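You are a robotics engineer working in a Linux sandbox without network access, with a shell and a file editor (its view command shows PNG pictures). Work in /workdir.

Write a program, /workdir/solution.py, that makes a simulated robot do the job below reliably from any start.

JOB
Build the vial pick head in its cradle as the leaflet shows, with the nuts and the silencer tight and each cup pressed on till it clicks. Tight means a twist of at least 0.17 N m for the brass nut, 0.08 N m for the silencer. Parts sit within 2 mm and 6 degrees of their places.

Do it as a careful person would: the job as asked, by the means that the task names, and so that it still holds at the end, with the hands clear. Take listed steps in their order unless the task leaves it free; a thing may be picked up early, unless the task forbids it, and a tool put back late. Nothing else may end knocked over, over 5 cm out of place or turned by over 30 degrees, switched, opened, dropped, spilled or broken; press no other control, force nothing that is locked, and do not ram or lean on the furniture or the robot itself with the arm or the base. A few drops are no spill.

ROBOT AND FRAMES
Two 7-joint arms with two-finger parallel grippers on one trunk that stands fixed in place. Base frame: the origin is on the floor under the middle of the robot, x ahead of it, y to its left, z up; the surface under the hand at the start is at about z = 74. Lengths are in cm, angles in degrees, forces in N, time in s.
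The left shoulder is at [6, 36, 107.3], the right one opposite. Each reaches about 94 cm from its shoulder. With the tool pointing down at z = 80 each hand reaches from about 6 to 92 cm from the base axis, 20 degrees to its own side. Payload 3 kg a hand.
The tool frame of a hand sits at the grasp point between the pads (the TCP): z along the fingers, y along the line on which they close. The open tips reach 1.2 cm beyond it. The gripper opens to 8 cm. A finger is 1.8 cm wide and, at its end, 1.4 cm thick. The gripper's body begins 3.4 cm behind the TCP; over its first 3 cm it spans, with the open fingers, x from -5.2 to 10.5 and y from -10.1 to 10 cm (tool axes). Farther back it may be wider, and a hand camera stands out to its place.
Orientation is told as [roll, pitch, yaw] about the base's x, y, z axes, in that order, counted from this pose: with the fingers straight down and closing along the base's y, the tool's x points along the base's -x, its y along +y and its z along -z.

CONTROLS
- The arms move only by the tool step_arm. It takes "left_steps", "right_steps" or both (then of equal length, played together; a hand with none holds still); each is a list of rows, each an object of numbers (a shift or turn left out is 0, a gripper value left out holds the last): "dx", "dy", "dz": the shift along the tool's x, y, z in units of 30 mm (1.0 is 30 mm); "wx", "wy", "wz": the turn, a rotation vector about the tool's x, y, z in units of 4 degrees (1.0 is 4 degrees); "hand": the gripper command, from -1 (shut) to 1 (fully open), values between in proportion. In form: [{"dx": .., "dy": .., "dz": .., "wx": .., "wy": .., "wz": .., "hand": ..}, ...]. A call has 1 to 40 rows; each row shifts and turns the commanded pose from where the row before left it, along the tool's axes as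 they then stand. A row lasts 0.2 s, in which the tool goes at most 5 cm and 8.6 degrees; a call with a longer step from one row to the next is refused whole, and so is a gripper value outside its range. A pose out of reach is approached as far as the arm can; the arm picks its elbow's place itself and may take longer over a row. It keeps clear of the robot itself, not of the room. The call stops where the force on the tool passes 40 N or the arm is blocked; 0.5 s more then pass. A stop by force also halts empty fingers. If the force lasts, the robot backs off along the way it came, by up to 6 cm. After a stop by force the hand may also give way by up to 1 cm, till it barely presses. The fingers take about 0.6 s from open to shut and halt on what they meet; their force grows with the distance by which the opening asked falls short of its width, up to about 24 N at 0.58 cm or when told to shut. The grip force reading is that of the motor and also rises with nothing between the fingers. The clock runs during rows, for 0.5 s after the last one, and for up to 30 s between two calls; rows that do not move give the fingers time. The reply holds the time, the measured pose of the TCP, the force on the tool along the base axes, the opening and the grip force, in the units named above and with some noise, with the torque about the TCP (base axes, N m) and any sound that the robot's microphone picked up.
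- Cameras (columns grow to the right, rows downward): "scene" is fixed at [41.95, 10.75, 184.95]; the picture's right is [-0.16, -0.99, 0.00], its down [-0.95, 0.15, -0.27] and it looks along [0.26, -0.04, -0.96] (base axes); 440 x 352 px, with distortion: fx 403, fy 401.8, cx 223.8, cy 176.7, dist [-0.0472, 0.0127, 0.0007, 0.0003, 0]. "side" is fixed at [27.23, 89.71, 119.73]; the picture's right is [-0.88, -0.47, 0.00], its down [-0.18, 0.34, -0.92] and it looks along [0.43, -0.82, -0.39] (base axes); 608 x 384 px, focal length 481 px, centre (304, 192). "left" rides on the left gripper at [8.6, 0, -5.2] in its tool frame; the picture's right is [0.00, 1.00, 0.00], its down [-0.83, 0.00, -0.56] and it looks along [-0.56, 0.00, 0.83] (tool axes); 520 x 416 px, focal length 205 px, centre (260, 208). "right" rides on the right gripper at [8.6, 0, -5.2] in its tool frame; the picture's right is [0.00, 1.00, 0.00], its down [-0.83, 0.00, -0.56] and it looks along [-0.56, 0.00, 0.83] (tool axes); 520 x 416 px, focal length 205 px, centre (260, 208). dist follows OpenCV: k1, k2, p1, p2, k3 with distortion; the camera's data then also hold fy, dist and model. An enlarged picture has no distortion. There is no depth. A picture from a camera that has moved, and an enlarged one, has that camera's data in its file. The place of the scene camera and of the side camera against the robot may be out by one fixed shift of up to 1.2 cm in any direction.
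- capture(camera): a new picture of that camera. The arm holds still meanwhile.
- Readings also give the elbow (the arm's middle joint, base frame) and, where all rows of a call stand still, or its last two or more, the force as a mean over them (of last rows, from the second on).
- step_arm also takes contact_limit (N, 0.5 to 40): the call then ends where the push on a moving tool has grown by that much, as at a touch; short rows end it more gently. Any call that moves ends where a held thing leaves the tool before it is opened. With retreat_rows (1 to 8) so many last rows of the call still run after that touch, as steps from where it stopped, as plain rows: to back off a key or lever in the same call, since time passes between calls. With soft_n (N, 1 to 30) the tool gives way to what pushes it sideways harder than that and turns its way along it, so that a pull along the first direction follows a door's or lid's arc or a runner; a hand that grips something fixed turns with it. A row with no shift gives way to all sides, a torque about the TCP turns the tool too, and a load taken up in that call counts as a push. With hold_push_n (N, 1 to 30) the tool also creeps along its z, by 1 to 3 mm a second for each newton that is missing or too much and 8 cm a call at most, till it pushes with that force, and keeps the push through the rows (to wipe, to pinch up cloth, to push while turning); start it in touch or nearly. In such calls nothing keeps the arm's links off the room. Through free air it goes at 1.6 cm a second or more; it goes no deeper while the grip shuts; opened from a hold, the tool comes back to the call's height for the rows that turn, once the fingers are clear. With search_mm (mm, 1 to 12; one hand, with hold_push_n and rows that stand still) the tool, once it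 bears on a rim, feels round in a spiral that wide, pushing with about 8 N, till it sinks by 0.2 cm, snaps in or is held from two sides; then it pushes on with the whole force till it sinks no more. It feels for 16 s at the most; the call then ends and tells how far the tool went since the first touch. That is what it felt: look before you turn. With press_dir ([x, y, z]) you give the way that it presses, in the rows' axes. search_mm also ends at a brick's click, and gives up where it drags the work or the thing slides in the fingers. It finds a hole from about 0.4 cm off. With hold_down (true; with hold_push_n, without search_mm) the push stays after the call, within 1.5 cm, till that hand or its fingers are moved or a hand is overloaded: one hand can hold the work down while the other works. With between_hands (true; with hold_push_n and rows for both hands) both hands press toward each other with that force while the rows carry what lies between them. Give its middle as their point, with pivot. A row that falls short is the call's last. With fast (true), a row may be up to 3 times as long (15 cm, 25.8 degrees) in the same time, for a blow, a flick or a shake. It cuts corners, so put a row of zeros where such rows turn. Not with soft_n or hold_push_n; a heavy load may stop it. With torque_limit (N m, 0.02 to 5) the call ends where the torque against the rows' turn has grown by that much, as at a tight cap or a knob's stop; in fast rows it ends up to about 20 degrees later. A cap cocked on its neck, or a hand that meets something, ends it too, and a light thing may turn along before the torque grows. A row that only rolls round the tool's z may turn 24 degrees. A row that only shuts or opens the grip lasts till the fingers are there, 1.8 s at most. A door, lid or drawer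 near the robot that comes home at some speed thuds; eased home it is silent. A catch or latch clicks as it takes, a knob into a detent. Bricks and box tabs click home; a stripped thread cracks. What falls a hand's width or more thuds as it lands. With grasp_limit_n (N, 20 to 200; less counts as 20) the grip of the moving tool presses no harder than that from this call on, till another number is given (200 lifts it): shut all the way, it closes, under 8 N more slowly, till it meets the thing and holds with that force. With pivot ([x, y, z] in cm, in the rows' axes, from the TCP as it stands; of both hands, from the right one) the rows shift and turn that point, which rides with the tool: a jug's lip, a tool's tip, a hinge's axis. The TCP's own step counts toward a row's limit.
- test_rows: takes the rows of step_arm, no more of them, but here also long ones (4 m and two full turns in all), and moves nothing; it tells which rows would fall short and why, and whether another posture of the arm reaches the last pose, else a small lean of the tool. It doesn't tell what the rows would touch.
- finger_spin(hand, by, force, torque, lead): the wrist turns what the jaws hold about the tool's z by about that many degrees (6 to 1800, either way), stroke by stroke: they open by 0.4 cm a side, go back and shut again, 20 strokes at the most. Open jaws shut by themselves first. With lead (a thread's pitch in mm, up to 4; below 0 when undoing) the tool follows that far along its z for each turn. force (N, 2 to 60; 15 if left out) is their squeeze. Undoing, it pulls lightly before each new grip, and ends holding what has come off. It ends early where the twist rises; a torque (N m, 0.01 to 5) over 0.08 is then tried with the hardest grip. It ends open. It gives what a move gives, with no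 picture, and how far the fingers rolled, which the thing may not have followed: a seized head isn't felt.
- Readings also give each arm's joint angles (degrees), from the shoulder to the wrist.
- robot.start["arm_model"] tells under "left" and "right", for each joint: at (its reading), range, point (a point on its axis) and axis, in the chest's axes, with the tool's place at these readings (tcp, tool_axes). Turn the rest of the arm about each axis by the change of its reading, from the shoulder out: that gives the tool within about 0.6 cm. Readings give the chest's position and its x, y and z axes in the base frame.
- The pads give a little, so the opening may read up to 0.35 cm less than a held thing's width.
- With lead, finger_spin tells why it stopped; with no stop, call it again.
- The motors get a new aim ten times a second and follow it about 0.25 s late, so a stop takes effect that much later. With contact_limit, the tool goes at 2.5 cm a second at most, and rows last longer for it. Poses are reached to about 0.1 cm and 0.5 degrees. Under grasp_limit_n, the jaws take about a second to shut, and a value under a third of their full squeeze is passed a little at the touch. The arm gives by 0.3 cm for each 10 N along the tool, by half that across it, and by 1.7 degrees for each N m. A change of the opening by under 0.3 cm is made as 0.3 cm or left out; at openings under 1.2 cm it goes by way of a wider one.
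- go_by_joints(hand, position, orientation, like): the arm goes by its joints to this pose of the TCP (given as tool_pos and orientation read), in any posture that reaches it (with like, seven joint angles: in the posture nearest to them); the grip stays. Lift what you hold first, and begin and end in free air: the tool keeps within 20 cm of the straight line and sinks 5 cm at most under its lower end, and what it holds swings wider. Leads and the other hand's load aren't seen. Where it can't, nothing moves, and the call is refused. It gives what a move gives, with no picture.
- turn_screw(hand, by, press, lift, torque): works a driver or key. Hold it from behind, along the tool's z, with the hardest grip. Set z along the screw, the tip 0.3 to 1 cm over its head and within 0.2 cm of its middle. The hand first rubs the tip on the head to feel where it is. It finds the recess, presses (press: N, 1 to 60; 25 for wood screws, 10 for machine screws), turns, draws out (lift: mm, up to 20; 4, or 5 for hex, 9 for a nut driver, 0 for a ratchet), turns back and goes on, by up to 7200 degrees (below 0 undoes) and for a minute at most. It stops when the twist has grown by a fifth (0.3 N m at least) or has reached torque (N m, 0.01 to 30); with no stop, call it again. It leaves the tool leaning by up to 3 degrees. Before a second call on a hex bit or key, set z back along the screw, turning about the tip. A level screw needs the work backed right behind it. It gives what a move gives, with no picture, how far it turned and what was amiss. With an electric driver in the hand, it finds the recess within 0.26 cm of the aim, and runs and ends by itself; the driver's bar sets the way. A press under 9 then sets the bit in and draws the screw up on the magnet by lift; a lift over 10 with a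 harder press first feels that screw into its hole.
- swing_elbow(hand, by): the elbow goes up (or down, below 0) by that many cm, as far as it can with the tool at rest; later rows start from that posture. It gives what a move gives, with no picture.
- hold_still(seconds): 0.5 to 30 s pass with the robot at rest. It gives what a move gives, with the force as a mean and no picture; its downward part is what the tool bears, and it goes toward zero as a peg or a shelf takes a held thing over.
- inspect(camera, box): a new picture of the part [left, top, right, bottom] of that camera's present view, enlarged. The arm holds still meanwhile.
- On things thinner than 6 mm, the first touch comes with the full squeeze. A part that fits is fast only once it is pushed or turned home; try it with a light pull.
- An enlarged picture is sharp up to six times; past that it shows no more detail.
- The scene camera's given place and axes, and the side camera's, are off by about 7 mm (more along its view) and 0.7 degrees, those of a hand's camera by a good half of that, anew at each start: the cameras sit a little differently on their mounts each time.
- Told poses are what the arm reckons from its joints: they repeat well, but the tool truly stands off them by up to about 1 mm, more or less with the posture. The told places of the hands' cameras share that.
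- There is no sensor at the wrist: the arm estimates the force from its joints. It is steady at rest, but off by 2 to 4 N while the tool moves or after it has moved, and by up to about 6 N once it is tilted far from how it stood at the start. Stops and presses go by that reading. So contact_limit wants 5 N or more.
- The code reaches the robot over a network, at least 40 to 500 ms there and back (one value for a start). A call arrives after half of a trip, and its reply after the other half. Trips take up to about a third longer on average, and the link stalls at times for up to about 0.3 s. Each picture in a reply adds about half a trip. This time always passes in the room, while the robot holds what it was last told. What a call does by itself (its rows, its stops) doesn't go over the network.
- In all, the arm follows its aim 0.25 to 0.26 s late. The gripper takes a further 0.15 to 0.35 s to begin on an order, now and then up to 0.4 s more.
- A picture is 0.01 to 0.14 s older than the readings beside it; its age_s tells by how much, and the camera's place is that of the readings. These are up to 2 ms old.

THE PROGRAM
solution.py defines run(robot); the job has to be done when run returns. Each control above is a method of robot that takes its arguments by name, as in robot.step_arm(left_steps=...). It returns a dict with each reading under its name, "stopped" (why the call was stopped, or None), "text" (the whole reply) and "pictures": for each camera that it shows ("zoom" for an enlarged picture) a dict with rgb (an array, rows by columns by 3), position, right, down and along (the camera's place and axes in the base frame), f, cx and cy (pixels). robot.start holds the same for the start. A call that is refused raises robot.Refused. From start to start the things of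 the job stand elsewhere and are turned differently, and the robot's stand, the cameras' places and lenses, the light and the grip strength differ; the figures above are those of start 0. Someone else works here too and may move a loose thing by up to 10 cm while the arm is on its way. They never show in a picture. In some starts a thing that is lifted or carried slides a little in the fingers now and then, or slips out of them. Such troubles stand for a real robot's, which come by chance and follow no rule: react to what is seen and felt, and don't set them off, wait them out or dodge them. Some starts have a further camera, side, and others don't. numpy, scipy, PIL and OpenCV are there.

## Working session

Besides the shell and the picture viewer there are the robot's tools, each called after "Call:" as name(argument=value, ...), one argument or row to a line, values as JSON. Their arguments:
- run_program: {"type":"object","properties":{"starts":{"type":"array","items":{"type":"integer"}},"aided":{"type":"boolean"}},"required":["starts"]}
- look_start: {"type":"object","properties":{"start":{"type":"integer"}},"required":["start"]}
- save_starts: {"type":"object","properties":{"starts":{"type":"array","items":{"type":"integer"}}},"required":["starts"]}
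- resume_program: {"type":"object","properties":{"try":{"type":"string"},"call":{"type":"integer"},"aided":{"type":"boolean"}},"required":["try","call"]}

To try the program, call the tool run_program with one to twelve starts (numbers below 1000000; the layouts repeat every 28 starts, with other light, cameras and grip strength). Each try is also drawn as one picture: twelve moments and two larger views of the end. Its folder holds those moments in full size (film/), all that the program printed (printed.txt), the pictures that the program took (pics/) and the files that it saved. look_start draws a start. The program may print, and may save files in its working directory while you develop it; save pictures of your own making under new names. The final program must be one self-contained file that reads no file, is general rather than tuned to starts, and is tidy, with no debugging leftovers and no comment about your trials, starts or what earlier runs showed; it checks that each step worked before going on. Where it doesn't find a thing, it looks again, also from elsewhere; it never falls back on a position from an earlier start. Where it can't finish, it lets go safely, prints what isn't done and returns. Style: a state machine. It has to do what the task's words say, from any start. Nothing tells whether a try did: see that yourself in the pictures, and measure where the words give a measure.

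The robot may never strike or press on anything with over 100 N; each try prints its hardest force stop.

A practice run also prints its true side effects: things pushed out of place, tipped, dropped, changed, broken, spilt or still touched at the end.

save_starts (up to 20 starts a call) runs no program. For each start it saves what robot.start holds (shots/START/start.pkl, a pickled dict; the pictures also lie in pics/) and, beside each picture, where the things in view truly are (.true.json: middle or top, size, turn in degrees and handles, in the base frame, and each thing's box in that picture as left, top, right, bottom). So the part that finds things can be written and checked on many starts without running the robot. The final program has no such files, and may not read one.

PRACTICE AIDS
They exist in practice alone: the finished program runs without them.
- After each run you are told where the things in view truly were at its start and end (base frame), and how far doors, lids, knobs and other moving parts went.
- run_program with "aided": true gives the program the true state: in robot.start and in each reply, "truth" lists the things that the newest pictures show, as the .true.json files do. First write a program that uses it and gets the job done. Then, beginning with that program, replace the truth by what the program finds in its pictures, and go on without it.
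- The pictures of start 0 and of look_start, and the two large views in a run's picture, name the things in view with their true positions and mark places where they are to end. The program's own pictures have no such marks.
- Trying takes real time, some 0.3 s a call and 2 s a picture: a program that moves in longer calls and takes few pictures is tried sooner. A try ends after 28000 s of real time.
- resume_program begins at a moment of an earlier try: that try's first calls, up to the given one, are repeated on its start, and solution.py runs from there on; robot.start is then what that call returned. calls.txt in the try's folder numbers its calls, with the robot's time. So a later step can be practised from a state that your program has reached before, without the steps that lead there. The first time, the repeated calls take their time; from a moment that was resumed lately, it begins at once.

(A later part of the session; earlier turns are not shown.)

```bash
cd /workdir; cat dev/src/10_head.py dev/src/20_vision.py
```

```text
"""Builds the vial pick head in its cradle, in the order of the leaflet.

Each hand camera is first calibrated on the manifold's holes. The parts are then found by colour and
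measured by fitting their known outlines to the pictures. A part that the fitting hand cannot reach
upright is fetched by the other hand and stood on the bench where both reach it.
Lengths are in cm, angles in degrees, forces in N, twists in N m.
"""
from collections import Counter
from dataclasses import dataclass, replace
from enum import Enum, auto
from itertools import islice, product

import cv2
import numpy as np
from scipy import ndimage
from scipy.optimize import least_squares, minimize
from scipy.spatial.transform import Rotation

UP = np.array([0.0, 0.0, 1.0])

# The robot.
TOOL_DOWN = np.diag([-1.0, 1.0, -1.0])
CAMERA_AXES = np.array([[0, 1, 0], [-0.8269, 0, -0.5623], [-0.5623, 0, 0.8269]]).T
CAMERA_PLACE = np.array([8.63, 0.0, -5.15])
CAMERA_F, CAMERA_SIZE = 204.6, np.array([520, 416])
WRIST_REACH, WRIST_BACK, WRIST_ASIDE = 71.75, 20.7, 8.8
STEEPEST_PITCH = 52
BENCH_GUESS, BENCH_EDGE = 74.0, 53.5

# The manifold: distances along it from its middle hole toward the port, heights over its top.
MANIFOLD_HEIGHT = 4.58
STEM_HOLES = (5.0, 2.5, 0.0, -2.5, -5.0)
STUDS = (9.0, -9.0)
PORT = 13.4
PLATE_TOP, STUD_TOP, BARB_FOOT, STEM_TOP = 1.4, 2.5, 3.2, 4.0
CRADLE_MIDDLE, CRADLE_TOP, CRADLE_SIZE = 2.3, -4.2, np.array([31.6, 10.0, 0.3])

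# The keeper plate, the rack and the leaflet.
PLATE_SIZE = np.array([20.8, 3.4, 1.0])
RACK_SIZE, RACK_STATIONS = np.array([23.0, 5.0, 1.6]), (9.5, 5.7, 1.9, -1.9, -5.7, -9.5)
LEAFLET_LEAN, LEAFLET_WIDTH, LEAFLET_HEIGHT = 20.0, 38.0, 28.0


class Trouble(Exception):
    """A step did not work and has to be tried again."""


# ---------------------------------------------------------------- geometry

def unit(v):
    return np.asarray(v, float) / np.linalg.norm(v)


def turn(vector):
    return Rotation.from_rotvec(np.array(vector, float), degrees=True).as_matrix()


def heading(v):
    return np.degrees(np.arctan2(v[1], v[0]))


def wrapped(angle):
    return (angle + 180) % 360 - 180


def bearing(angle):
    return np.array([np.cos(np.radians(angle)), np.sin(np.radians(angle)), 0.0])


def level_gap(a, b):
    return float(np.hypot(a[0] - b[0], a[1] - b[1]))


def at_height(p, z):
    return np.array([p[0], p[1], z], float)


def angle_between(a, b):
    return float(np.degrees(np.arctan2(np.linalg.norm(np.cross(a, b)), np.dot(a, b))))


def swing(a, b):
    """The shortest turn from direction a to direction b, as a rotation vector."""
    axis = np.cross(a, b)
    size = np.linalg.norm(axis)
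    return axis / size * angle_between(a, b) if size > 1e-9 else np.zeros(3)


def tool_axes(yaw, lean=(0.0, 0.0, 0.0)):
    """The tool pointing down, turned by yaw and then leant by a level rotation vector."""
    return turn(lean) @ turn(UP * yaw) @ TOOL_DOWN


def pitched_axes(yaw, pitch, roll=0.0):
    """The tool pointing down, turned by yaw and then pitched so that its camera rises."""
    return tool_axes(yaw) @ turn([0, pitch, 0]) @ turn([roll, 0, 0])


def yaw_and_lean(axes):
    lean = swing(-UP, axes[:, 2])
    return heading(-(turn(-lean) @ axes)[:, 0]), lean


def frame_about(axis):
    """Right-handed axes whose third is the given direction."""
    first = unit(np.cross([0.0, 1.0, 0.0] if abs(axis[1]) < 0.9 else [1.0, 0.0, 0.0], axis))
    return np.column_stack([first, np.cross(axis, first), axis])


def ring(count):
    angle = np.linspace(0, 2 * np.pi, count, endpoint=False)
    return np.column_stack([np.cos(angle), np.sin(angle), np.zeros(count)])


def corners(low, high):
    return np.array(np.meshgrid(*zip(low, high))).reshape(3, -1).T


def around(points, margin):
    return corners(np.min(points, axis=0) - margin, np.max(points, axis=0) + margin)


def gaps_to_path(points, start, end):
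    """The level distances of points from the straight way between two places."""
    way, offsets = (end - start)[:2], (points - start)[:, :2]
    share = np.clip(offsets @ way / max(way @ way, 1e-9), 0, 1)
    return np.linalg.norm(offsets - share[:, None] * way, axis=1)


def block_points(origin, along, low, high, spacing=0.7):
    """Points on the top and the sides of an upright block, given in the frame of a level direction."""
    ticks = [np.linspace(a, b, int(np.ceil((b - a) / spacing)) + 1) for a, b in zip(low, high)]
    grid = np.array(np.meshgrid(*ticks)).reshape(3, -1).T
    skin = np.isclose(grid, high).any(1) | np.isclose(grid[:, :2], low[:2]).any(1)
    return origin + grid[skin] @ np.array([along, np.cross(UP, along), UP])


# ---------------------------------------------------------------- parts

@dataclass(frozen=True)
class Shape:
    """A round part: its profile as (radius, height) from the foot up, and how it is seen and held.

    `fallen` lists the tilts at which it rests when not upright; from the tilt `steady` it rights itself.
    """
    name: str
    profile: tuple
    grip_height: float
    grip_width: float
    tint: tuple = None
    bore: tuple = None
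    spigot: float = 0.0
    round_from: float = 0.0
    soft: bool = False
    black_band: tuple = None
    fallen: tuple = ()
    steady: float = 0.0

    @property
    def height(self):
        return self.profile[-1][1]


YELLOW, BLUE = (0.0, 1.0, -1.0), (-1.0, 0.0, 1.0)
STEM = Shape('stem', ((0.38, 0), (0.46, 0.12), (0.46, 1.4), (0.9, 1.4), (0.9, 1.8), (0.6, 1.8), (0.6, 4.48),
                      (0.48, 4.6), (0.25, 4.6), (0.25, 4.85), (0.32, 4.95), (0.32, 5.15), (0.2, 5.4)),
             3.7, 1.2, bore=(0.13, 5.4), spigot=1.2, black_band=(0.46, 0.65), fallen=(96.4,), steady=3.5)
SILENCER = Shape('silencer', ((0.48, 0), (0.48, 0.6), (1.05, 0.6), (1.05, 1.39), (0.95, 1.4), (0.95, 4.1), (0.78, 4.3)),
                 3.6, 1.9, spigot=0.6, round_from=1.4, black_band=(1.0, 1.0), fallen=(89, 180), steady=4.0)
NUT = Shape('nut', ((0.63, 0), (0.63, 1.1), (1.0, 1.1), (1.1, 1.2), (1.1, 1.95), (0.95, 2.1)),
            1.75, 2.2, YELLOW, fallen=(69, 90, 180), steady=13.0)
SPACER = Shape('spacer', ((0.9, 0), (0.95, 0.05), (0.95, 1.75), (0.9, 1.8)),
               1.5, 1.9, YELLOW, fallen=(90,), steady=25.0)
CUP = Shape('cup', ((0.79, 0), (0.79, 0.9), (0.5, 1.1), (0.77, 1.33), (0.5, 1.6), (0.77, 2.0), (0.77, 2.05)),
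            1.35, 1.58, BLUE, soft=True, fallen=(90, 180), steady=20.0)
STUD = Shape('stud', ((0.29, 0), (0.29, 0.85), (0.19, 1.1)), 0.6, 0.6)
PLATE = Shape('keeper plate', ((1.7, 0),), 0.0, 3.4)


@dataclass(eq=False)
class Part:
    """A round part somewhere: the middle of its foot and its axis.

    Its lowest `sunk` cm are hidden, and `pinch` tells along which direction and by what share it is squashed.
    """
    shape: Shape
    foot: np.ndarray
    axis: np.ndarray
    sunk: float = 0.0
    pinch: tuple = (0.0, 0.0, 0.0)

    @property
    def frame(self):
        squash = np.outer(self.pinch, self.pinch) / max(np.linalg.norm(self.pinch), 1e-9)
        return (np.eye(3) - squash) @ frame_about(self.axis)

    def point(self, height):
        return self.foot + self.axis * height

    @property
    def middle(self):
        return self.point(self.shape.height / 2)

    @property
    def tilt(self):
        return angle_between(self.axis, UP)

    @property
    def upright(self):
        return self.tilt < 20

    @property
    def ground(self):
        """The place on which it rests."""
        return at_height(self.middle, self.skin()[:, 2].min())

    def span(self, direction):
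        """Its width between fingers that close along that direction."""
        return self.shape.height if abs(self.axis @ direction) > 0.7 else self.shape.grip_width

    def moved(self, axes, origin):
        """The part given in a frame, told in the frame around that."""
        return replace(self, foot=axes @ self.foot + origin, axis=axes @ self.axis, pinch=axes @ self.pinch)

    def seen_from(self, axes, origin):
        return self.moved(axes.T, -axes.T @ origin)

    def skin(self):
        circle = ring(12) @ self.frame.T
        return np.vstack([self.point(z) + r * circle for r, z in self.shape.profile])


def resting(shape, ground, axis=UP):
    """A part with this axis that rests on that place."""
    part = Part(shape, np.zeros(3), axis)
    return replace(part, foot=ground - part.ground)


def fallen_poses(shape, ground):
    """The poses in which a part may have come to rest on a place. A spacer's two ends are alike."""
    headings = range(90, 271 if shape is SPACER else 450, 12 if shape.height > 3 else 30)
    return [resting(shape, ground, turn(tilt * bearing(angle + 90)) @ UP)
            for tilt in shape.fallen for angle in (headings if tilt < 180 else (0,))]


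@dataclass(eq=False)
class Bar:
    """A long flat thing: the middle of its top and the direction of its length."""
    top: np.ndarray
    along: np.ndarray

    def point(self, along, across=0.0, up=0.0):
        return self.top + along * self.along + across * np.cross(UP, self.along) + up * UP

    def moved(self, axes, origin):
        return replace(self, top=axes @ self.top + origin, along=axes @ self.along)

    def seen_from(self, axes, origin):
        return self.moved(axes.T, -axes.T @ origin)

    def covers(self, place, size):
        offset = place - self.top
        return abs(offset @ self.along) < size[0] / 2 and abs(offset @ np.cross(UP, self.along)) < size[1] / 2

    def skin(self, size):
        return block_points(self.top, self.along, -size * [0.5, 0.5, 1], size * [0.5, 0.5, 0])


class Plate(Bar):
    """The keeper plate."""
    shape, sunk = PLATE, 0.0

    @property
    def foot(self):
        return self.top - PLATE_SIZE[2] * UP

    ground = foot

    def span(self, _):
        return PLATE_SIZE[1]

    def skin(self, size=PLATE_SIZE):
        return super().skin(size)


# ---------------------------------------------------------------- pictures

WEAK_FIT, GOOD_FIT, SURE_FIT = 0.35, 0.55, 0.9


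class View:
    """A hand camera's picture with the pose of the tool at that moment."""

    def __init__(self, picture, tool_pos, mount, width, load=None):
        self.rgb = np.asarray(picture['rgb'], np.float32)
        self.f, self.centre = picture['f'], np.array([picture['cx'], picture['cy']])
        self.size = np.array(self.rgb.shape[1::-1])
        told = np.column_stack([picture['right'], picture['down'], picture['along']])
        self.tool_axes = Rotation.from_matrix(told @ CAMERA_AXES.T).as_matrix()
        self.tool_pos, self.width, self.load = np.array(tool_pos, float), width, load
        self.remount(mount)

    def remount(self, mount):
        self.pos, self.axes = camera_pose(self.tool_pos, self.tool_axes, mount)

    def project(self, points):
        local = (np.asarray(points) - self.pos) @ self.axes
        return self.centre + self.f * local[..., :2] / np.maximum(local[..., 2:], 0.1)

    def on_level(self, pixels, z):
        """Where the rays of these pixels meet the level plane at height z."""
        pixels = np.asarray(pixels, float)
        rays = np.concatenate([(pixels - self.centre) / self.f, np.ones_like(pixels[..., :1])], -1) @ self.axes.T
        return self.pos + rays * ((z - self.pos[2]) / np.minimum(rays[..., 2:], -1e-3))

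    def scale(self, point):
        """Pixels per cm at that point."""
        return self.f / max((point - self.pos) @ self.axes[:, 2], 1.0)

    def shows(self, pixels, border=1.0):
        return ((pixels > border) & (pixels < self.size - border)).all(-1)

    def sees(self, point):
        """Tells whether a point lies well within the picture and clear of the hand."""
        pixel = self.project(point)
        clear = cv2.erode(self.clear_of_hand(), np.ones((21, 21), np.uint8))
        return bool(self.shows(pixel, 20) and clear[int(pixel[1]), int(pixel[0])])

    def screened(self, place, points):
        """Tells whether the line of sight to a place passes by one of these points."""
        sight = unit(place - self.pos)
        nearer = points[(points - place) @ sight < 0.5]
        return np.linalg.norm(np.cross(nearer - place, sight), axis=1).min(initial=9) < 0.7

    @property
    def grey(self):
        return self.rgb.mean(2)

    def balanced(self):
        """The picture with the bench, which is most of its paler half, made neutral grey."""
        pixels = self.rgb[::4, ::4].reshape(-1, 3)
        pale = pixels[pixels.min(1) >= 0.8 * np.percentile(pixels.min(1), 75)]
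        return self.rgb / np.maximum(np.median(pale, axis=0), 1.0)

    def behind_hand(self, points):
        """Tells for each point whether the hand stands between it and the camera."""
        eye, local = (self.pos - self.tool_pos) @ self.tool_axes, (points - self.tool_pos) @ self.tool_axes
        boxes = np.array(finger_boxes(self.width - 0.06) + [PALM_BOX])
        shares = (boxes[None] - eye) / (local - eye + 1e-9)[:, None, None]
        enter, leave = shares.min(2).max(2), shares.max(2).min(2)
        return ((enter < leave) & (enter < 1.0) & (leave > 0)).any(1)

    def clear_of_hand(self):
        """The pixels that the gripper's body, its fingers and their load do not cover."""
        mask = np.ones(self.rgb.shape[:2], np.uint8)
        boxes = [around(box, 0.15) @ self.tool_axes.T + self.tool_pos for box in finger_boxes(self.width) + [PALM_BOX]]
        for box in boxes + ([around(self.load.skin(), 0.2)] if self.load else []):
            cv2.fillConvexPoly(mask, cv2.convexHull(self.project(box).astype(np.int32)), 0)
        return mask


def camera_pose(pos, axes, mount):
    """The camera's place and axes for a pose of the tool and a mounting error (shift, turn)."""
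    told = axes @ CAMERA_AXES
    return pos + axes @ CAMERA_PLACE + told @ mount[:3], told @ turn(mount[3:6])


def sample(image, pixels):
    return ndimage.map_coordinates(image, [pixels[..., 1] - 0.5, pixels[..., 0] - 0.5], order=1, mode='nearest')


class Plan:
    """A picture redrawn as seen from straight above, true to scale at one height."""

    def __init__(self, view, z, low, high, step):
        self.low, self.step, self.z = np.array(low[:2], float), step, z
        shape = np.ceil((np.array(high[:2]) - self.low) / step).astype(int)
        pixels = view.project(self.point(np.moveaxis(np.indices(shape[::-1])[::-1], 0, -1)))
        maps = (pixels - 0.5).astype(np.float32)
        self.rgb = cv2.remap(view.balanced().astype(np.float32), maps, None, cv2.INTER_LINEAR)
        self.valid = view.shows(pixels) & (cv2.remap(view.clear_of_hand(), maps, None, cv2.INTER_NEAREST) > 0)
        self.grey = self.rgb.mean(2)

    def point(self, cell):
        flat = self.low + np.asarray(cell, float) * self.step
        return np.concatenate([flat, np.full_like(flat[..., :1], self.z)], -1)

    def cell(self, point):
        return (np.asarray(point)[..., :2] - self.low) / self.step

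    def disc(self, diameter):
        return cv2.getStructuringElement(cv2.MORPH_ELLIPSE, (int(diameter / self.step) // 2 * 2 + 1,) * 2)

    def bars(self, mask, length, width):
< truncated lines 395-434 >
...spots(self, radius, contrast):
        """The middles of round spots that are darker than everything just around them."""
        light = np.log(self.grey + 0.03)
        reach = int(np.ceil(1.9 * radius / self.step))
        distance = np.hypot(*np.mgrid[-reach:reach + 1, -reach:reach + 1]) * self.step / radius
        inner, outer = (distance <= 0.75).astype(np.float32), ((distance > 1.35) & (distance <= 1.9))
        smooth = cv2.GaussianBlur(light, (0, 0), 0.2 * radius / self.step)
        score = cv2.erode(smooth, outer.astype(np.uint8)) - cv2.filter2D(light, -1, inner / inner.sum())
        score[cv2.erode(self.valid.astype(np.uint8), np.ones(distance.shape, np.uint8)) == 0] = 0
        score = cv2.GaussianBlur(score, (0, 0), 0.2 * radius / self.step)
        peaks = (score > contrast) & (score == ndimage.maximum_filter(score, 2 * reach + 1))
        return self.point(np.argwhere(peaks)[:, ::-1])

    def busy_spots(self):
        """The places where edges crowd as they do on a part, the busiest first."""
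        light = cv2.GaussianBlur(np.log(self.grey + 0.03).astype(np.float32), (0, 0), 1.0)
        slope = np.hypot(*np.gradient(light)) / self.step * ndimage.binary_erosion(self.valid, iterations=4)
        score = cv2.GaussianBlur(slope / (slope + 0.5), (0, 0), 0.7 / self.step)
        peaks = (score > 0.28) & (score == ndimage.maximum_filter(score, int(2.5 / self.step)))
        return self.point(np.argwhere(peaks)[np.argsort(-score[peaks]), ::-1])


def steepest(values, offsets, blur):
    """For each row of samples: the offset at which it rises most steeply, and how steeply."""
    slope = np.maximum(ndimage.gaussian_filter1d(values, blur, axis=-1, order=1, mode='nearest'), 0)
    peak = slope.argmax(-1)[..., None]
    weight = slope ** 3 * (np.abs(np.arange(len(offsets)) - peak) <= 2 * blur) + 1e-30
    return (weight * offsets).sum(-1) / weight.sum(-1), slope.max(-1)


def fit_hole(view, centre, radius):
    """The middle of the dark round hole next to a given point, in the level plane through it, or None."""
    spokes, image = ring(48), view.grey
    reach = radius + np.linspace(-0.45, 0.45, 41) * radius
    for _ in range(3):
        pixels = view.project(centre + spokes[:, None] * reach[:, None])
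        if not view.shows(pixels).all():
            return None
        edge, _ = steepest(sample(image, pixels), reach, 3)
        terms = spokes + UP
        fit = least_squares(lambda q: terms @ q - edge, [0, 0, radius], loss='cauchy', f_scale=0.03 * radius)
        centre = centre + at_height(fit.x, 0)
    round_enough = np.percentile(np.abs(fit.fun), 75) < 0.06 * radius and abs(fit.x[2] / radius - 1) < 0.2
    return centre if round_enough else None


def row_of_spots(spots, stations, slack):
    """The bar on which the most spots lie at the given stations, with the spot for each station met."""
    best = (None, {})
    for i, first in enumerate(spots):
        for second in spots[:i]:
            if abs(level_gap(first, second) - abs(stations[1] - stations[0])) > slack:
                continue
            for along in (unit(second - first), unit(first - second)):
                for station in stations:
                    bar = Bar(first - station * along, along)
                    for _ in range(2):
                        gaps = np.linalg.norm(spots - np.array([bar.point(s) for s in stations])[:, None], axis=2)
                        met = {s: spots[g.argmin()] for s, g in zip(stations, gaps) if g.min() < slack + 0.04 * abs(s)}
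                        bar = bar_through(met) if len(met) > 1 else bar
                    if len(met) > len(best[1]):
                        best = (bar, met)
    return best


def bar_through(points):
    """The bar that passes best through points given by their stations along it."""
    stations, places = np.array(list(points)), np.array(list(points.values()))
    along = unit(at_height((stations - stations.mean()) @ (places - places.mean(0)), 0))
    return Bar(places.mean(0) - stations.mean() * along, along)


def plate_marks():
    """Points on the edges of the plate's top, their tangents and points inside of them."""
    sides = [(0, side, station) for side in (-1.7, 1.7) for station in np.arange(-10, 10.1, 0.25)]
    points, tangents, inner = [np.array(sides)], [np.tile(UP, (len(sides), 1))], [np.array(sides) * UP]
    circle = ring(28)[:, ::-1]
    for station in STEM_HOLES + STUDS:
        points.append((0.38 if station in STUDS else 0.635) * circle + station * UP)
        tangents.append(np.cross([1, 0, 0], circle))
        inner.append(np.tile(station * UP, (len(circle), 1)))
    return points, tangents, inner


def round_marks(part, view):
    """Points that may lie on a round part's outline, their tangents, points inside of them, and its silhouette."""
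    frame, profile = part.frame, [p for p in part.shape.profile if p[1] >= part.shape.round_from]
    eye = np.linalg.solve(frame, view.pos - part.foot)
    points, tangents, inner = [], [], []
    for radius, z in profile:
        circle = ring(max(12, int(radius * 70)))
        points.append(radius * circle + z * UP)
        tangents.append(np.cross(UP, circle))
        inner.append(np.tile(z * UP, (len(circle), 1)))
    circles = [view.project(part.foot + p @ frame.T) for p in points]
    mask = np.zeros(view.rgb.shape[:2], np.uint8)
    for (r0, z0), (r1, z1), pair in zip(profile, profile[1:], zip(circles, circles[1:])):
        hull = cv2.convexHull(np.clip((np.vstack(pair) - 0.5) * 16, -1e5, 1e5).astype(np.int32))
        cv2.fillConvexPoly(mask, hull, 1, shift=4)
        if z1 - z0 < 0.15:
            continue
        graze = (r0 + (r1 - r0) * (eye[2] - z0) / (z1 - z0)) / max(np.hypot(eye[0], eye[1]), 1e-6)
        share = np.linspace(0.1, 0.9, max(2, int((z1 - z0) / 0.1)))[:, None]
        for side in (-1, 1) if abs(graze) < 1 else ():
            spoke = bearing(heading(eye) + side * np.degrees(np.arccos(graze)))
            low, high = r0 * spoke + z0 * UP, r1 * spoke + z1 * UP
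            points.append(low + share * (high - low))
            tangents.append(np.tile(unit(high - low), (len(share), 1)))
            inner.append((z0 + share * (z1 - z0)) * UP)
    return points, tangents, inner, mask


def outline(part, view):
    """Points of the part's outline in its own frame, their outward normals in the picture, and which rim its bore."""
    frame, shape = part.frame, part.shape
    if shape is PLATE:
        (points, tangents, inner), mask = plate_marks(), np.zeros((2, 2))
    else:
        points, tangents, inner, mask = round_marks(part, view)
    count = sum(len(p) for p in points)
    if shape.bore and (view.pos - part.point(shape.bore[1])) @ part.axis > 1:
        points.append(shape.bore[0] * ring(40) + shape.bore[1] * UP)
        tangents.append(np.cross(UP, ring(40)))
        inner.append(np.tile(shape.bore[1] * UP, (40, 1)))
    points, tangents, inner = np.vstack(points), np.vstack(tangents), np.vstack(inner)
    pixels, ahead, within = (view.project(part.foot + p @ frame.T) for p in (points, points + 0.01 * tangents, inner))
    normals = (ahead - pixels)[:, ::-1] * [1, -1]
    normals /= np.linalg.norm(normals, axis=1, keepdims=True) + 1e-12
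    normals *= np.sign(((pixels - within) * normals).sum(1, keepdims=True))
    on_bore = np.arange(len(points)) >= count
    outside = sample(mask.astype(np.float32), pixels + 1.3 * normals) < 0.3
    keep = (outside | on_bore) & view.shows(pixels, 4) & ~view.behind_hand(part.foot + points @ frame.T)
    if part.sunk:
        keep &= points[:, 2] >= part.sunk
    return points[keep], normals[keep], on_bore[keep]


class Edges:
    """The slopes of a picture in which a part's outline stands out."""

    def __init__(self, view, shape):
        image, self.tinted = view.balanced(), shape.tint is not None
        layers = [-(image @ shape.tint)] if self.tinted else [image.mean(2), 2 * (image @ YELLOW)]
        layers = [cv2.GaussianBlur(layer.astype(np.float32), (0, 0), 1.3) for layer in layers]
        self.slopes = [np.gradient(layer)[::-1] for layer in layers]
        self.faint = 0.012 if self.tinted else 0.006

    def across(self, pixels, normals, on_bore):
        """How strongly the picture changes along the normals, one row for each outline point."""
        slope = [sample(x, pixels) * normals[:, :1] + sample(y, pixels) * normals[:, 1:] for x, y in self.slopes]
        if self.tinted:
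            return np.maximum(slope[0], 0)
        return np.where(on_bore[:, None], np.maximum(slope[0], 0), np.hypot(*slope))

    def likely(self, strength):
        return strength / (strength + 2 * self.faint)


def shift_to_match(part, view, edges, reach):
    """The shift in the picture at which the part's outline meets the most edges."""
    points, normals, on_bore = (a[::2] for a in outline(part, view))
    if len(points) < 10:
        return np.zeros(2)
    pixels = view.project(part.foot + points @ part.frame.T)
    reach = reach * view.scale(part.middle)
    ticks = np.arange(-reach, reach + 1, max(2.0, reach / 25))
    shifts = np.array(np.meshgrid(ticks, ticks)).reshape(2, -1).T
    weight = np.where(on_bore, 2.0, 1.0)
    return shifts[(weight @ edges.likely(edges.across(pixels[:, None] + shifts, normals, on_bore))).argmax()]


def fit_part(guess, views, loose, lean=0.01, reach=0.0, slide=UP):
    """Fits a part's outline to pictures; returns the part and the share of its outline that was found.

    `loose` tells how far the guess may be out along the base axes (or, as a matrix, along its columns) and
    `lean` how far its axis may be. With `reach` the part is first sought that far off in the last picture,
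    in the plane whose normal is `slide`.
    """
    edges = [Edges(view, guess.shape) for view in views]
    spread = np.diag(loose) if np.ndim(loose) == 1 else np.asarray(loose)
    start, pivot = frame_about(guess.axis), guess.shape.grip_height * UP

    def pose(q):
        frame = start @ turn([q[3], q[4], 0])
        return guess.foot + start @ pivot + q[:3] - frame @ pivot, frame

    def part_at(q):
        foot, frame = pose(q)
        return replace(guess, foot=foot, axis=frame[:, 2])

    q = np.zeros(6)
    if reach:
        view = views[-1]
        pixel = view.project(guess.middle) + shift_to_match(guess, view, edges[-1], reach)
        ray = view.axes @ np.append((pixel - view.centre) / view.f, 1.0)
        q[:3] = view.pos + ray * ((guess.middle - view.pos) @ slide) / (ray @ slide) - guess.middle
    for window in (0.16, 0.09, 0.06):
        part, marks, total = part_at(q), [], 0
        for view, edge in zip(views, edges):
            points, normals, on_bore = outline(part, view)
            if len(points) < 10:
                return guess, 0.0
            world = part.foot + points @ part.frame.T
            pixels, scale = view.project(world), view.scale(part.middle)
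            steps = np.arange(-1, 1.01, 0.05) * max(window * scale, 3.0)
            strength = edge.across(pixels[:, None] + steps[:, None] * normals[:, None], normals, on_bore)
            peak = (strength * (1 - 0.5 * (steps / steps[-1]) ** 2)).argmax(1)
            weight = strength ** 4 * (np.abs(steps - steps[peak][:, None]) <= 2.0) + 1e-30
            found = pixels + normals * ((weight * steps).sum(1) / weight.sum(1))[:, None]
            best = strength[np.arange(len(peak)), peak]
            good = (best > edge.faint) & (peak > 0) & (peak < len(steps) - 1)
            own = (world - part.foot) @ pose(q)[1]
            marks.append((view, own[good], normals[good], found[good], scale, np.sqrt(edge.likely(best[good]))))
            total += len(points)

        def misfit(q):
            foot, frame = pose(q)
            return np.concatenate([(((view.project(foot + own @ frame.T) - found) * normals).sum(1) + q[5]) / scale
                                   for view, own, normals, found, scale, _ in marks])

        def cost(q):
            miss = misfit(q) / 0.02
            robust = np.sign(miss) * np.sqrt(np.log1p(miss ** 2)) * np.concatenate([m[5] for m in marks])
            return np.concatenate([0.5 * robust, np.linalg.solve(spread, q[:3]), q[3:5] / lean, q[5:] / 0.5])

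        q = least_squares(cost, q, x_scale=[0.1, 0.1, 0.1, *np.minimum(lean, (3, 3)), 1], max_nfev=25).x
    slack = max(0.035, 1.2 / min(m[4] for m in marks))
    clearness = np.minimum(np.concatenate([mark[5] for mark in marks]) ** 2 / 0.6, 1)
    return part_at(q), float(clearness[np.abs(misfit(q)) < slack].sum() / total)


def shows_black_band(part, view):
    """Tells whether the black band near the foot of a stem or of the silencer is where this pose has it."""
    (radius, height), front = part.shape.black_band, unit(np.cross(part.axis, np.cross(view.pos - part.foot, part.axis)))
    band = part.point(height + np.linspace(-0.25, 0.25, 11)[:, None]) + radius * front
    body = part.point(np.linspace(2.2, 3.8, 11)[:, None]) + part.shape.grip_width / 2 * front
    return sample(view.grey, view.project(band)).min() < 0.42 * sample(view.grey, view.project(body)).min()


def fit_resting(guess, view, reach):
    """Fits a part that rests on something; one that lies may also be turned a little."""
    if abs(guess.axis[2]) > 0.9:
        return fit_part(guess, [view], (1, 1, 0.03), reach=reach)
    part, share = fit_part(guess, [view], (1, 1, 0.05), np.array([10.0, 1.5]), reach)
    if part.shape.black_band:
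        share += 0.15 if shows_black_band(part, view) else -0.2
    return part, share


def recognise(view, shapes, ground, reach):
    """The part of one of these shapes that rests next to a place, and how well it fits."""
    fits = [fit_resting(resting(shape, ground), view, reach) for shape in shapes]
    if max(share for _, share in fits) < SURE_FIT:
        others = [fit_resting(pose, view, reach) for shape in shapes for pose in fallen_poses(shape, ground)]
        fits += [(part, share - 0.05) for part, share in others]
    return max(fits, key=lambda fit: fit[1])


def coloured_patches(view, z):
    """The yellow and the blue patches that would have a part's size at height z, as (tint, pixel)."""
    image, clear = view.balanced(), view.clear_of_hand()
    image = cv2.GaussianBlur(image.astype(np.float32), (0, 0), 0.8)
    light = image.mean(2) + 0.12
    found = []
    for tint, limit in ((YELLOW, 0.34), (BLUE, 0.5)):
        mask = (image @ tint / light > limit) & (clear > 0)
        labels = ndimage.label(ndimage.binary_fill_holes(mask))[0]
        for label, box in enumerate(ndimage.find_objects(labels), 1):
            patch = labels[box] == label
            pixel = np.array(ndimage.center_of_mass(patch))[::-1] + [box[1].start + 0.5, box[0].start + 0.5]
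            place = view.on_level(pixel, z)
            area = patch.sum() / view.scale(place) ** 2 * (unit(place - view.pos) @ view.axes[:, 2])
            if 1.3 < area < 12 and level_gap(place, view.pos) < 60:
                found.append((tint, pixel))
    return found
```

```bash
cd /workdir; sed -n 100,155p dev/src/20_vision.py; cat dev/src/30_hand.py dev/src/40_bench.py
```

```text
    def point(self, cell):
        flat = self.low + np.asarray(cell, float) * self.step
        return np.concatenate([flat, np.full_like(flat[..., :1], self.z)], -1)

    def cell(self, point):
        return (np.asarray(point)[..., :2] - self.low) / self.step

    def disc(self, diameter):
        return cv2.getStructuringElement(cv2.MORPH_ELLIPSE, (int(diameter / self.step) // 2 * 2 + 1,) * 2)

    def bars(self, mask, length, width):
        """The patches of a mask whose length and width lie in these ranges, the best filled first."""
        found = []
        for contour in cv2.findContours((mask & self.valid).astype(np.uint8), cv2.RETR_EXTERNAL, 1)[0]:
            centre, sides, angle = cv2.minAreaRect(contour)
            long_side, short_side = max(sides) * self.step, min(sides) * self.step
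            if length[0] < long_side < length[1] and width[0] < short_side < width[1]:
                fill = cv2.contourArea(contour) / (sides[0] * sides[1])
                found.append((fill, Bar(self.point(centre), bearing(angle + 90 * (sides[1] > sides[0])))))
        return [bar for fill, bar in sorted(found, key=lambda item: -item[0]) if fill > 0.55]

    def pale_rectangle(self, size):
        """The rectangle of this size that is best marked off as paler than its surroundings, and how well."""
        light = cv2.GaussianBlur(np.log(self.grey + 0.03).astype(np.float32), (0, 0), 1.0)
        slopes = np.array(np.gradient(light)[::-1]) * ndimage.binary_erosion(self.valid, iterations=3)
        slopes /= np.linalg.norm(slopes, axis=0) + 0.015
        half = size[:2] / 2 / self.step
        inward = np.repeat([[0, -1], [0, 1], [-1, 0], [1, 0]], [36, 36, 12, 12], axis=0)
        along = np.concatenate([np.linspace(-0.9, 0.9, count) for count in (36, 36, 12, 12)])
        points = (np.abs(inward[:, ::-1]) * along[:, None] - inward) * half
        reach, best = int(np.hypot(*half)) + 1, (-1.0,)
        for angle in range(0, 180, 3):
            spin = turn(UP * angle)[:2, :2]
            cells = np.round(points @ spin.T).astype(int) + reach
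            kernels = np.zeros((2, 2 * reach + 1, 2 * reach + 1), np.float32)
            kernels[:, cells[:, 1], cells[:, 0]] = spin @ inward.T
            score = sum(cv2.filter2D(slope, -1, kernel, borderType=0) for slope, kernel in zip(slopes, kernels))
            _, top, _, cell = cv2.minMaxLoc(score)
            best = max(best, (top, *cell, angle))

        def match(q):
            spin = turn(UP * q[2])[:2, :2]
            cells = points @ spin.T + q[:2] + 0.5
            return np.mean(sum(sample(slope, cells) * normal for slope, normal in zip(slopes, spin @ inward.T)))

        first = np.array(best[1:], float)
        q = minimize(lambda q: -match(q), first, method='Nelder-Mead',
                     options={'initial_simplex': first + np.eye(4, 3), 'xatol': 0.05}).x
        return Bar(self.point(q[:2]), bearing(q[2])), match(q)

    def dark_spots(self, radius, contrast):
        """The middles of round spots that are darker than everything just around them."""
        light = np.log(self.grey + 0.03)
        reach = int(np.ceil(1.9 * radius / self.step))
        distance = np.hypot(*np.mgrid[-reach:reach + 1, -reach:reach + 1]) * self.step / radius
        inner, outer = (distance <= 0.75).astype(np.float32), ((distance > 1.35) & (distance <= 1.9))

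# ---------------------------------------------------------------- the arms

def finger_boxes(width):
    """The room that the fingers take, as (low, high) corners in the tool's frame."""
    steps = ((0.9, 0.0, 1.45, -0.6, 1.15), (1.05, 0.5, 2.1, -1.5, -0.6), (1.05, 0.9, 2.7, -3.4, -1.5))
    return [((-x, min(side * (width / 2 + a), side * (width / 2 + b)), z0),
             (x, max(side * (width / 2 + a), side * (width / 2 + b)), z1))
            for x, a, b, z0, z1 in steps for side in (-1, 1)]


HOVER, LEEWAY = 4.5, 1.2  # how far from a part the hand stops to look, and how much wider than it the jaws open
PALM_BOX = ((-2.5, -10, -4.5), (2.5, 10, -3.3))
BODY_BOXES = [((-2.2, -10.3, -6.0), (2.2, 10.3, -3.4)), ((-3.0, -10.3, -15.0), (3.0, 10.3, -6.0)),
              ((-5.2, -1.8, -8.3), (-2.2, 1.8, -4.6)), ((7.7, -1.5, -8.3), (11.1, 1.5, -4.9)),
              ((2.2, -0.6, -10.5), (8.0, 0.6, -6.6)), ((-4.4, -4.4, -24.0), (4.4, 4.4, -10.5))]


def body_depth(axes):
    """How far the gripper's body reaches below the tool's middle."""
    return -min((corners(low, high) @ axes[2]).min() for low, high in BODY_BOXES)


def tip_depth(axes):
    """How far the fingertips reach below the tool's middle."""
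    return np.abs(axes[2]) @ (0.9, 2.5, 1.2)


def release_pitch(held):
    """For a part held so: the tool's pitch for setting it down, its tilt at rest and how far it has to rock there."""
    if abs(held.axis[1]) > 0.7:
        return 0.0, 90, 0.0
    lean = np.degrees(np.arctan2(held.axis[0], -held.axis[2]))
    for tilt, slack, height in ((0, held.shape.steady, -held.foot @ held.axis), (90, 25, 1.6), (-90, 25, 1.6)):
        camera_down = 35 + np.degrees(np.arcsin((height - 2.0) / 11.5))
        pitch = np.clip(wrapped(lean - tilt), -camera_down, STEEPEST_PITCH)
        if (rock := abs(wrapped(lean - tilt) - pitch)) <= slack:
            return pitch, abs(tilt), rock
    return wrapped(lean - 180), 180, 0.0


class Hand:
    """One arm with its gripper and its camera."""

    def __init__(self, robot, name, readings):
        self.robot, self.name, self.readings = robot, name, readings
        self.side = 1 if name == 'left' else -1
        shoulder = np.array(robot.start['arm_model'][name]['point'][0])
        self.shoulder = np.array(readings['chest position']) + shoulder @ np.array(readings['chest axes'])
        self.mount = np.zeros(6)
        self.manifold = None
        self.held, self.span, self.taken_at = None, 0.0, None
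        self.sounds = ''

    @property
    def pos(self):
        return np.array(self.readings[self.name + '_tool_pos'], float)

    @property
    def axes(self):
        angles = self.readings[self.name + '_orientation']
        return Rotation.from_euler('xyz', angles, degrees=True).as_matrix() @ TOOL_DOWN

    @property
    def width(self):
        return float(self.readings[self.name + '_gripper_width'])

    @property
    def carried(self):
        """The held part in the base frame."""
        return self.held.moved(self.axes, self.pos)

    def wrist(self, pos, axes):
        """Where the wrist is when the arm stretches toward this pose."""
        back = pos - WRIST_BACK * axes[:, 2]
        inward = self.shoulder - back
        return back + WRIST_ASIDE * unit(inward - (inward @ axes[:, 2]) * axes[:, 2])

    def spare_reach(self, pos, axes=TOOL_DOWN):
        return WRIST_REACH - np.linalg.norm(self.wrist(pos, axes) - self.shoulder)

    def within_reach(self, pos, axes=TOOL_DOWN, spare=3.0):
        """That place, drawn toward the shoulder as far as is needed to reach it with ease."""
        pos = np.array(pos, float)
        for _ in range(3):
            pos += unit(at_height(self.shoulder - pos, 0)) * max(0.0, spare - self.spare_reach(pos, axes))
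        return pos

    def unwrap(self, yaw, pos):
        """That yaw as the last joint reaches it at this place."""
        middle = heading(pos - self.shoulder) - 45 * self.side
        return middle + wrapped(yaw - middle)

    def spare_turn(self, yaw, pos):
        return 164 - abs(self.unwrap(yaw, pos) - heading(pos - self.shoulder) + 45 * self.side)

    def call(self, control, **arguments):
        try:
            reply = getattr(self.robot, control)(**arguments)
        except self.robot.Refused as refusal:
            raise Trouble(f'{control} was refused: {refusal}') from refusal
        self.readings.update(reply)
        self.sounds += str(reply.get('heard', ''))
        return reply

    def play(self, rows, **options):
        for first in range(0, len(rows), 40):
            reply = self.call('step_arm', **{self.name + '_steps': rows[first:first + 40]}, **options)
            if reply['stopped']:
                break
        return reply

    def rows(self, poses, pace):
        """Rows along straight lines through the poses, easing in and out at each."""
        rows, pos, axes = [], self.pos, self.axes
        for end_pos, end_axes in poses:
            (yaw0, lean0), (yaw1, lean1) = yaw_and_lean(axes), yaw_and_lean(end_axes)
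            yaw0, yaw1, start = self.unwrap(yaw0, pos), self.unwrap(yaw1, end_pos), pos
            upright = max(np.linalg.norm(lean0), np.linalg.norm(lean1)) < 2
            need = max(np.linalg.norm(end_pos - pos) / pace,
                       (abs(yaw1 - yaw0) + np.linalg.norm(lean1 - lean0)) / (8.0 if upright else 7.0))
            speeds = np.ones(max(1, int(np.ceil(need))))
            if need > 1:
                speeds = np.concatenate([[0.5], speeds, [0.3]])
            for share in np.cumsum(speeds) / speeds.sum():
                next_pos = start + share * (end_pos - start)
                next_axes = tool_axes(yaw0 + share * (yaw1 - yaw0), lean0 + share * (lean1 - lean0))
                spin = Rotation.from_matrix(axes.T @ next_axes).as_rotvec(degrees=True)
                step = np.concatenate([axes.T @ (next_pos - pos) / 3, spin / 4])
                rows.append(dict(zip(('dx', 'dy', 'dz', 'wx', 'wy', 'wz'), step.tolist())))
                pos, axes = next_pos, next_axes
            rows.append({'dz': 0.0})
        return rows[:-1]

    def go(self, *poses, width=None, pace=None):
        """Moves through free air, and checks that the tool got there."""
        rows = self.rows(poses, pace or (2.5 if self.held else 4.0))
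        if width is not None:
            rows[0]['hand'] = width / 4 - 1
        for _ in range(2):
            stopped = self.play(rows)['stopped']
            if stopped:
                raise Trouble(f'the {self.name} arm was stopped: {stopped}')
            twist = Rotation.from_matrix(self.axes.T @ poses[-1][1]).magnitude()
            if np.linalg.norm(self.pos - poses[-1][0]) < 0.6 and np.degrees(twist) < 2.5:
                return
            rows = self.rows(poses[-1:], 2.0)
        raise Trouble(f'the {self.name} arm fell short of its aim')

    def travel(self, pos, axes, over, width=None):
        """Goes to a pose by rising, crossing no lower than `over`, and sinking."""
        poses = []
        if self.pos[2] < over - 0.3:
            poses.append((self.within_reach(at_height(self.pos, over), self.axes, 0.0), self.axes))
        if pos[2] < over - 0.3:
            poses.append((self.within_reach(at_height(pos, over), axes, 0.0), axes))
        self.go(*poses, (pos, axes), width=width)

    def align(self, pos, axes, point=(0.0, 0.0, 0.0), slack=0.06):
        """Corrects the pose till a point of the tool's frame is over its place."""
        aim = pos + axes @ point
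        for _ in range(4):
            miss = aim - self.pos - self.axes @ point
            twisted = np.degrees(Rotation.from_matrix(self.axes.T @ axes).magnitude()) > 0.4
            if np.hypot(miss[0], miss[1]) < slack and abs(miss[2]) < 0.15 and not twisted:
                break
            end = axes if twisted else self.axes
            if self.play(self.rows([(aim - end @ point, end)], 1.0))['stopped']:
                raise Trouble(f'the {self.name} hand met something while lining up')

    def feel(self, *places, force=8.0, pace=0.5):
        """Moves through these places till the tool meets that force; tells whether it did."""
        rows = self.rows([(place, self.axes) for place in places], pace)
        return bool(self.play(rows, contact_limit=force)['stopped'])

    def feel_for_hole(self):
        """Presses the held part down and feels round for its way in."""
        self.play([{'dz': 0.0}] * 2, hold_push_n=10, search_mm=4, press_dir=(-self.axes[2]).tolist())

    def grip(self, width):
        for _ in range(3):
            if not self.play([{'hand': width / 4 - 1}])['stopped']:
                break

    def lift(self, height):
        """Lifts what has just been gripped, and checks that it came along."""
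        if self.play(self.rows([(self.pos + height * UP, self.axes)], 0.8))['stopped']:
            self.settle()
        if not self.holds(self.held.shape):
            raise Trouble(f'the {self.held.shape.name} did not come up with the {self.name} hand')

    def holds(self, shape):
        squeezed = self.readings[self.name + '_grip_force'] > 1.2
        return squeezed and -0.25 < self.span - self.width < (0.9 if shape.soft else 0.45)

    def let_go(self):
        self.held = None
        self.grip(self.span + LEEWAY)
        self.go((self.within_reach(self.pos - 3.5 * self.axes[:, 2], self.axes, 0.0), self.axes), pace=1.5)

    def settle(self):
        self.call('hold_still', seconds=0.5)

    def look(self, points=None):
        """A picture, enlarged to these points if any are given."""
        if points is None:
            picture = self.robot.capture(camera=self.name)['pictures'][self.name]
        else:
            pos, axes = camera_pose(self.pos, self.axes, self.mount)
            local = (np.asarray(points) - pos) @ axes
            pixels = CAMERA_SIZE / 2 + CAMERA_F * local[:, :2] / np.maximum(local[:, 2:], 1.0)
            low, high = np.clip(pixels.min(0), 0, CAMERA_SIZE), np.clip(pixels.max(0), 0, CAMERA_SIZE)
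            size = CAMERA_SIZE * max(((high - low) / CAMERA_SIZE).max(), 0.17)
            low = np.clip((low + high - size) / 2, 0, CAMERA_SIZE - size)
            box = [int(round(v)) for v in (*low, *(low + size))]
            picture = self.robot.inspect(camera=self.name, box=box)['pictures']['zoom']
        return View(picture, self.pos, self.mount, self.width, self.held and self.carried)

    def look_at(self, part, margin):
        return self.look(around(part.skin(), margin))

    def load_size(self, axes):
        """How far the fingers and their load reach below and around the tool's middle as it turns to these axes."""
        if self.held is None:
            return 1.5, 4.0
        if self.held.shape is PLATE:
            return 2.0, PLATE_SIZE[0] / 2
        return max(1.5, -(self.held.skin() @ np.column_stack([self.axes[2], axes[2]])).min()), 4.0

    def room(self, pos, axes, width, obstacles, bench):
        """How far the hand stays from the obstacles, and its body from the bench, in this pose and on the way in."""
        low, high = np.array(finger_boxes(width) + BODY_BOXES).transpose(1, 0, 2)
        low[:, 2] -= 2.0
        middle, half = (low + high) / 2, (high - low) / 2
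        local = (obstacles - pos) @ axes
        near = local[(np.abs(local - [3, 0, -12]) < [10, 12, 15]).all(1)]
        outside = np.abs(near[:, None] - middle) - half
        gaps = np.linalg.norm(np.maximum(outside, 0), axis=2) + np.minimum(outside.max(2), 0)
        wrist = self.wrist(pos, axes)
        return min(gaps.min(initial=2.0), np.linalg.norm(obstacles - wrist, axis=1).min(initial=99) - 6.5,
                   pos[2] - body_depth(axes) - bench, wrist[2] - 6.5 - bench)

# ---------------------------------------------------------------- the manifold and the cameras

# Views of the manifold: station, height, way back toward the shoulder, turn of the last joint, outward lean.
CALIBRATION_VIEWS = ((3, 20, 2, 0, 0), (3, 11.5, 1, 60, 0), (3, 11.5, 1, 0, 0), (3, 10, 0, 0, 25),
                     (3, 11.5, 5, -10, -15), (-2, 11.5, 4, -40, 0), (8, 10, 3, -70, 0), (3, 11.5, 1, -110, 0))


def manifold_holes(plan):
    """The bar through the manifold's holes, turned toward its port, and the holes by station; or None."""
    spots = plan.dark_spots(0.5, 0.2)
    body = cv2.blur(plan.grey, (int(2.0 / plan.step),) * 2)
    spots = spots[sample(body, plan.cell(spots) + 0.5) < 0.6]
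    bar, met = row_of_spots(spots, STEM_HOLES + (PORT,), 0.35)
    return (bar, met) if len(met) == len(STEM_HOLES) + 1 else None


def manifold_skin(manifold):
    """Points on the manifold with its studs, its air fitting and the blocks of its cradle."""
    blocks = (((-10.5, -2.3, -2.6), (15.1, 2.3, 0)), ((-11.7, -3.4, -4.3), (-7.0, 3.4, -1.1)),
              ((11.6, -3.4, -4.3), (16.3, 3.4, -1.1)), ((6.7, 2.3, -2.2), (8.3, 4.6, -0.5)),
              *(((s - 0.3, -0.3, 0), (s + 0.3, 0.3, STUD_TOP)) for s in STUDS))
    return np.vstack([block_points(manifold.top, manifold.along, np.array(low), np.array(high))
                      for low, high in blocks])


def spot_manifold(hand):
    """The manifold's rough place from where the hand is, or None."""
    found = manifold_holes(Plan(hand.look(), BENCH_GUESS + MANIFOLD_HEIGHT, hand.pos - 28, hand.pos + 28, 0.12))
    return found and found[0]


def adjust_mount(sightings, guess):
    """The camera's mounting error and the manifold's place that explain all sightings, and what is left over."""
    def misfit(q):
        bar, misses = Bar(q[6:9], bearing(q[9])), []
        for view, holes in sightings:
            view.remount(q[:6])
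            misses += [(view.project(bar.point(station)) - pixel) / view.scale(bar.point(station))
                       for station, pixel in holes.items()]
        return np.concatenate(misses)

    start = np.concatenate([np.zeros(6), guess.top, [heading(guess.along)]])
    q = least_squares(lambda q: np.append(misfit(q), q[:6] * 0.03), start, loss='soft_l1', f_scale=0.03).x
    return q[:6], Bar(q[6:9], bearing(q[9])), float(np.percentile(np.abs(misfit(q)), 90))


def calibrate_camera(hand, guess):
    """Finds how the hand's camera sits, and where the manifold is by this arm's reckoning."""
    sightings = []
    for station, height, back, twist, lean in CALIBRATION_VIEWS:
        aim = guess.point(station, up=height)
        outward = unit(at_height(aim - hand.shoulder, 0))
        axes = tool_axes(heading(outward) + twist * hand.side, lean * np.cross(outward, UP))
        hand.go((hand.within_reach(aim - back * outward, axes, 1.5), axes))
        hand.settle()
        area = around([guess.point(STEM_HOLES[-1]), guess.point(PORT)], (3, 3, 0))
        view = hand.look(area)
        found = manifold_holes(Plan(view, guess.top[2], area.min(0) - 2, area.max(0) + 2, 0.08))
        if found:
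            holes = {station: fit_hole(view, spot, 0.49) for station, spot in found[1].items()}
            sightings.append((view, {s: view.project(hole) for s, hole in holes.items() if hole is not None}))
    if len(sightings) < 6:
        raise Trouble(f'the {hand.name} camera saw too little of the manifold')
    mount, manifold, error = adjust_mount(sightings, guess)
    if error > 0.06:
        raise Trouble(f'the {hand.name} camera could not be calibrated')
    hand.mount, hand.manifold = mount, manifold


# ---------------------------------------------------------------- the other things on the bench

def wide_plan(view, z, farthest, step):
    return Plan(view, z, (45, view.pos[1] - 35), (farthest, view.pos[1] + 35), step)


def spot_rack(view, bench):
    """The white rack's place in a picture, or None."""
    rack, match = wide_plan(view, bench + RACK_SIZE[2], 92, 0.25).pale_rectangle(RACK_SIZE)
    return Bar(rack.top, rack.along * np.sign(-rack.along[1])) if match > 0.58 else None


def redness(rgb):
    return (rgb[..., 0] - rgb[..., 1:].max(-1)) / (rgb.mean(-1) + 0.12)


def spot_plate(view, z):
    """The red plate's rough place, its top being at height z, or None."""
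    plan = wide_plan(view, z, 115, 0.15)
    mask = cv2.morphologyEx((redness(plan.rgb) > 0.45).astype(np.uint8), cv2.MORPH_CLOSE, plan.disc(1.0)) > 0
    return next((Plate(bar.top, bar.along) for bar in plan.bars(mask, (19, 23.5), (2.8, 6.5))), None)


def fit_plate(guess, view, loose, lean, reach=0.9):
    """The plate's pose from its edges and holes, and the share of them that was found."""
    seen, share = fit_part(Part(PLATE, guess.top, guess.along), [view], loose, np.array(lean), reach)
    return Plate(seen.foot, seen.axis), share


def spot_leaflet(view, bench, near):
    """Points on the leaflet's face, from the line along which it stands on the bench; none if it is not seen."""
    plan = Plan(view, bench, near - (0, 35, 0), near + (38, 35, 0), 0.25)
    cream = cv2.GaussianBlur(plan.rgb @ YELLOW + 0.15 * (plan.grey - 1), (0, 0), 1.0)
    paper = ((cream > 0.04) & (plan.grey > 0.85) & (redness(plan.rgb) < 0.2) & plan.valid).astype(np.uint8)
    paper = cv2.morphologyEx(cv2.morphologyEx(paper, cv2.MORPH_CLOSE, plan.disc(2.0)), cv2.MORPH_OPEN, plan.disc(4.0))
    rows, first = np.arange(len(paper)), paper.argmax(1)
    foot = plan.point(np.column_stack([first, rows])[(first > 0) & plan.valid[rows, first - 3]])
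    best = []
    for along in (bearing(angle) for angle in range(55, 126)):
        across = foot @ np.cross(UP, along)
        on_line = np.abs(across - across[:, None]) < 0.4
        if len(foot) and on_line.sum(1).max() > len(best):
            best, line = foot[on_line[on_line.sum(1).argmax()]], along
    if len(best) * plan.step < 10:
        return np.empty((0, 3))
    rise = UP + np.tan(np.radians(LEAFLET_LEAN)) * np.cross(line, UP)
    length = max(level_gap(best[0], best[-1]), LEAFLET_WIDTH)
    return np.array([(best[0] + best[-1]) / 2 + s * line + h * rise for h in np.arange(0, LEAFLET_HEIGHT, 0.8)
                     for s in np.arange(-length / 2 - 1, length / 2 + 1.5, 0.8)])
```

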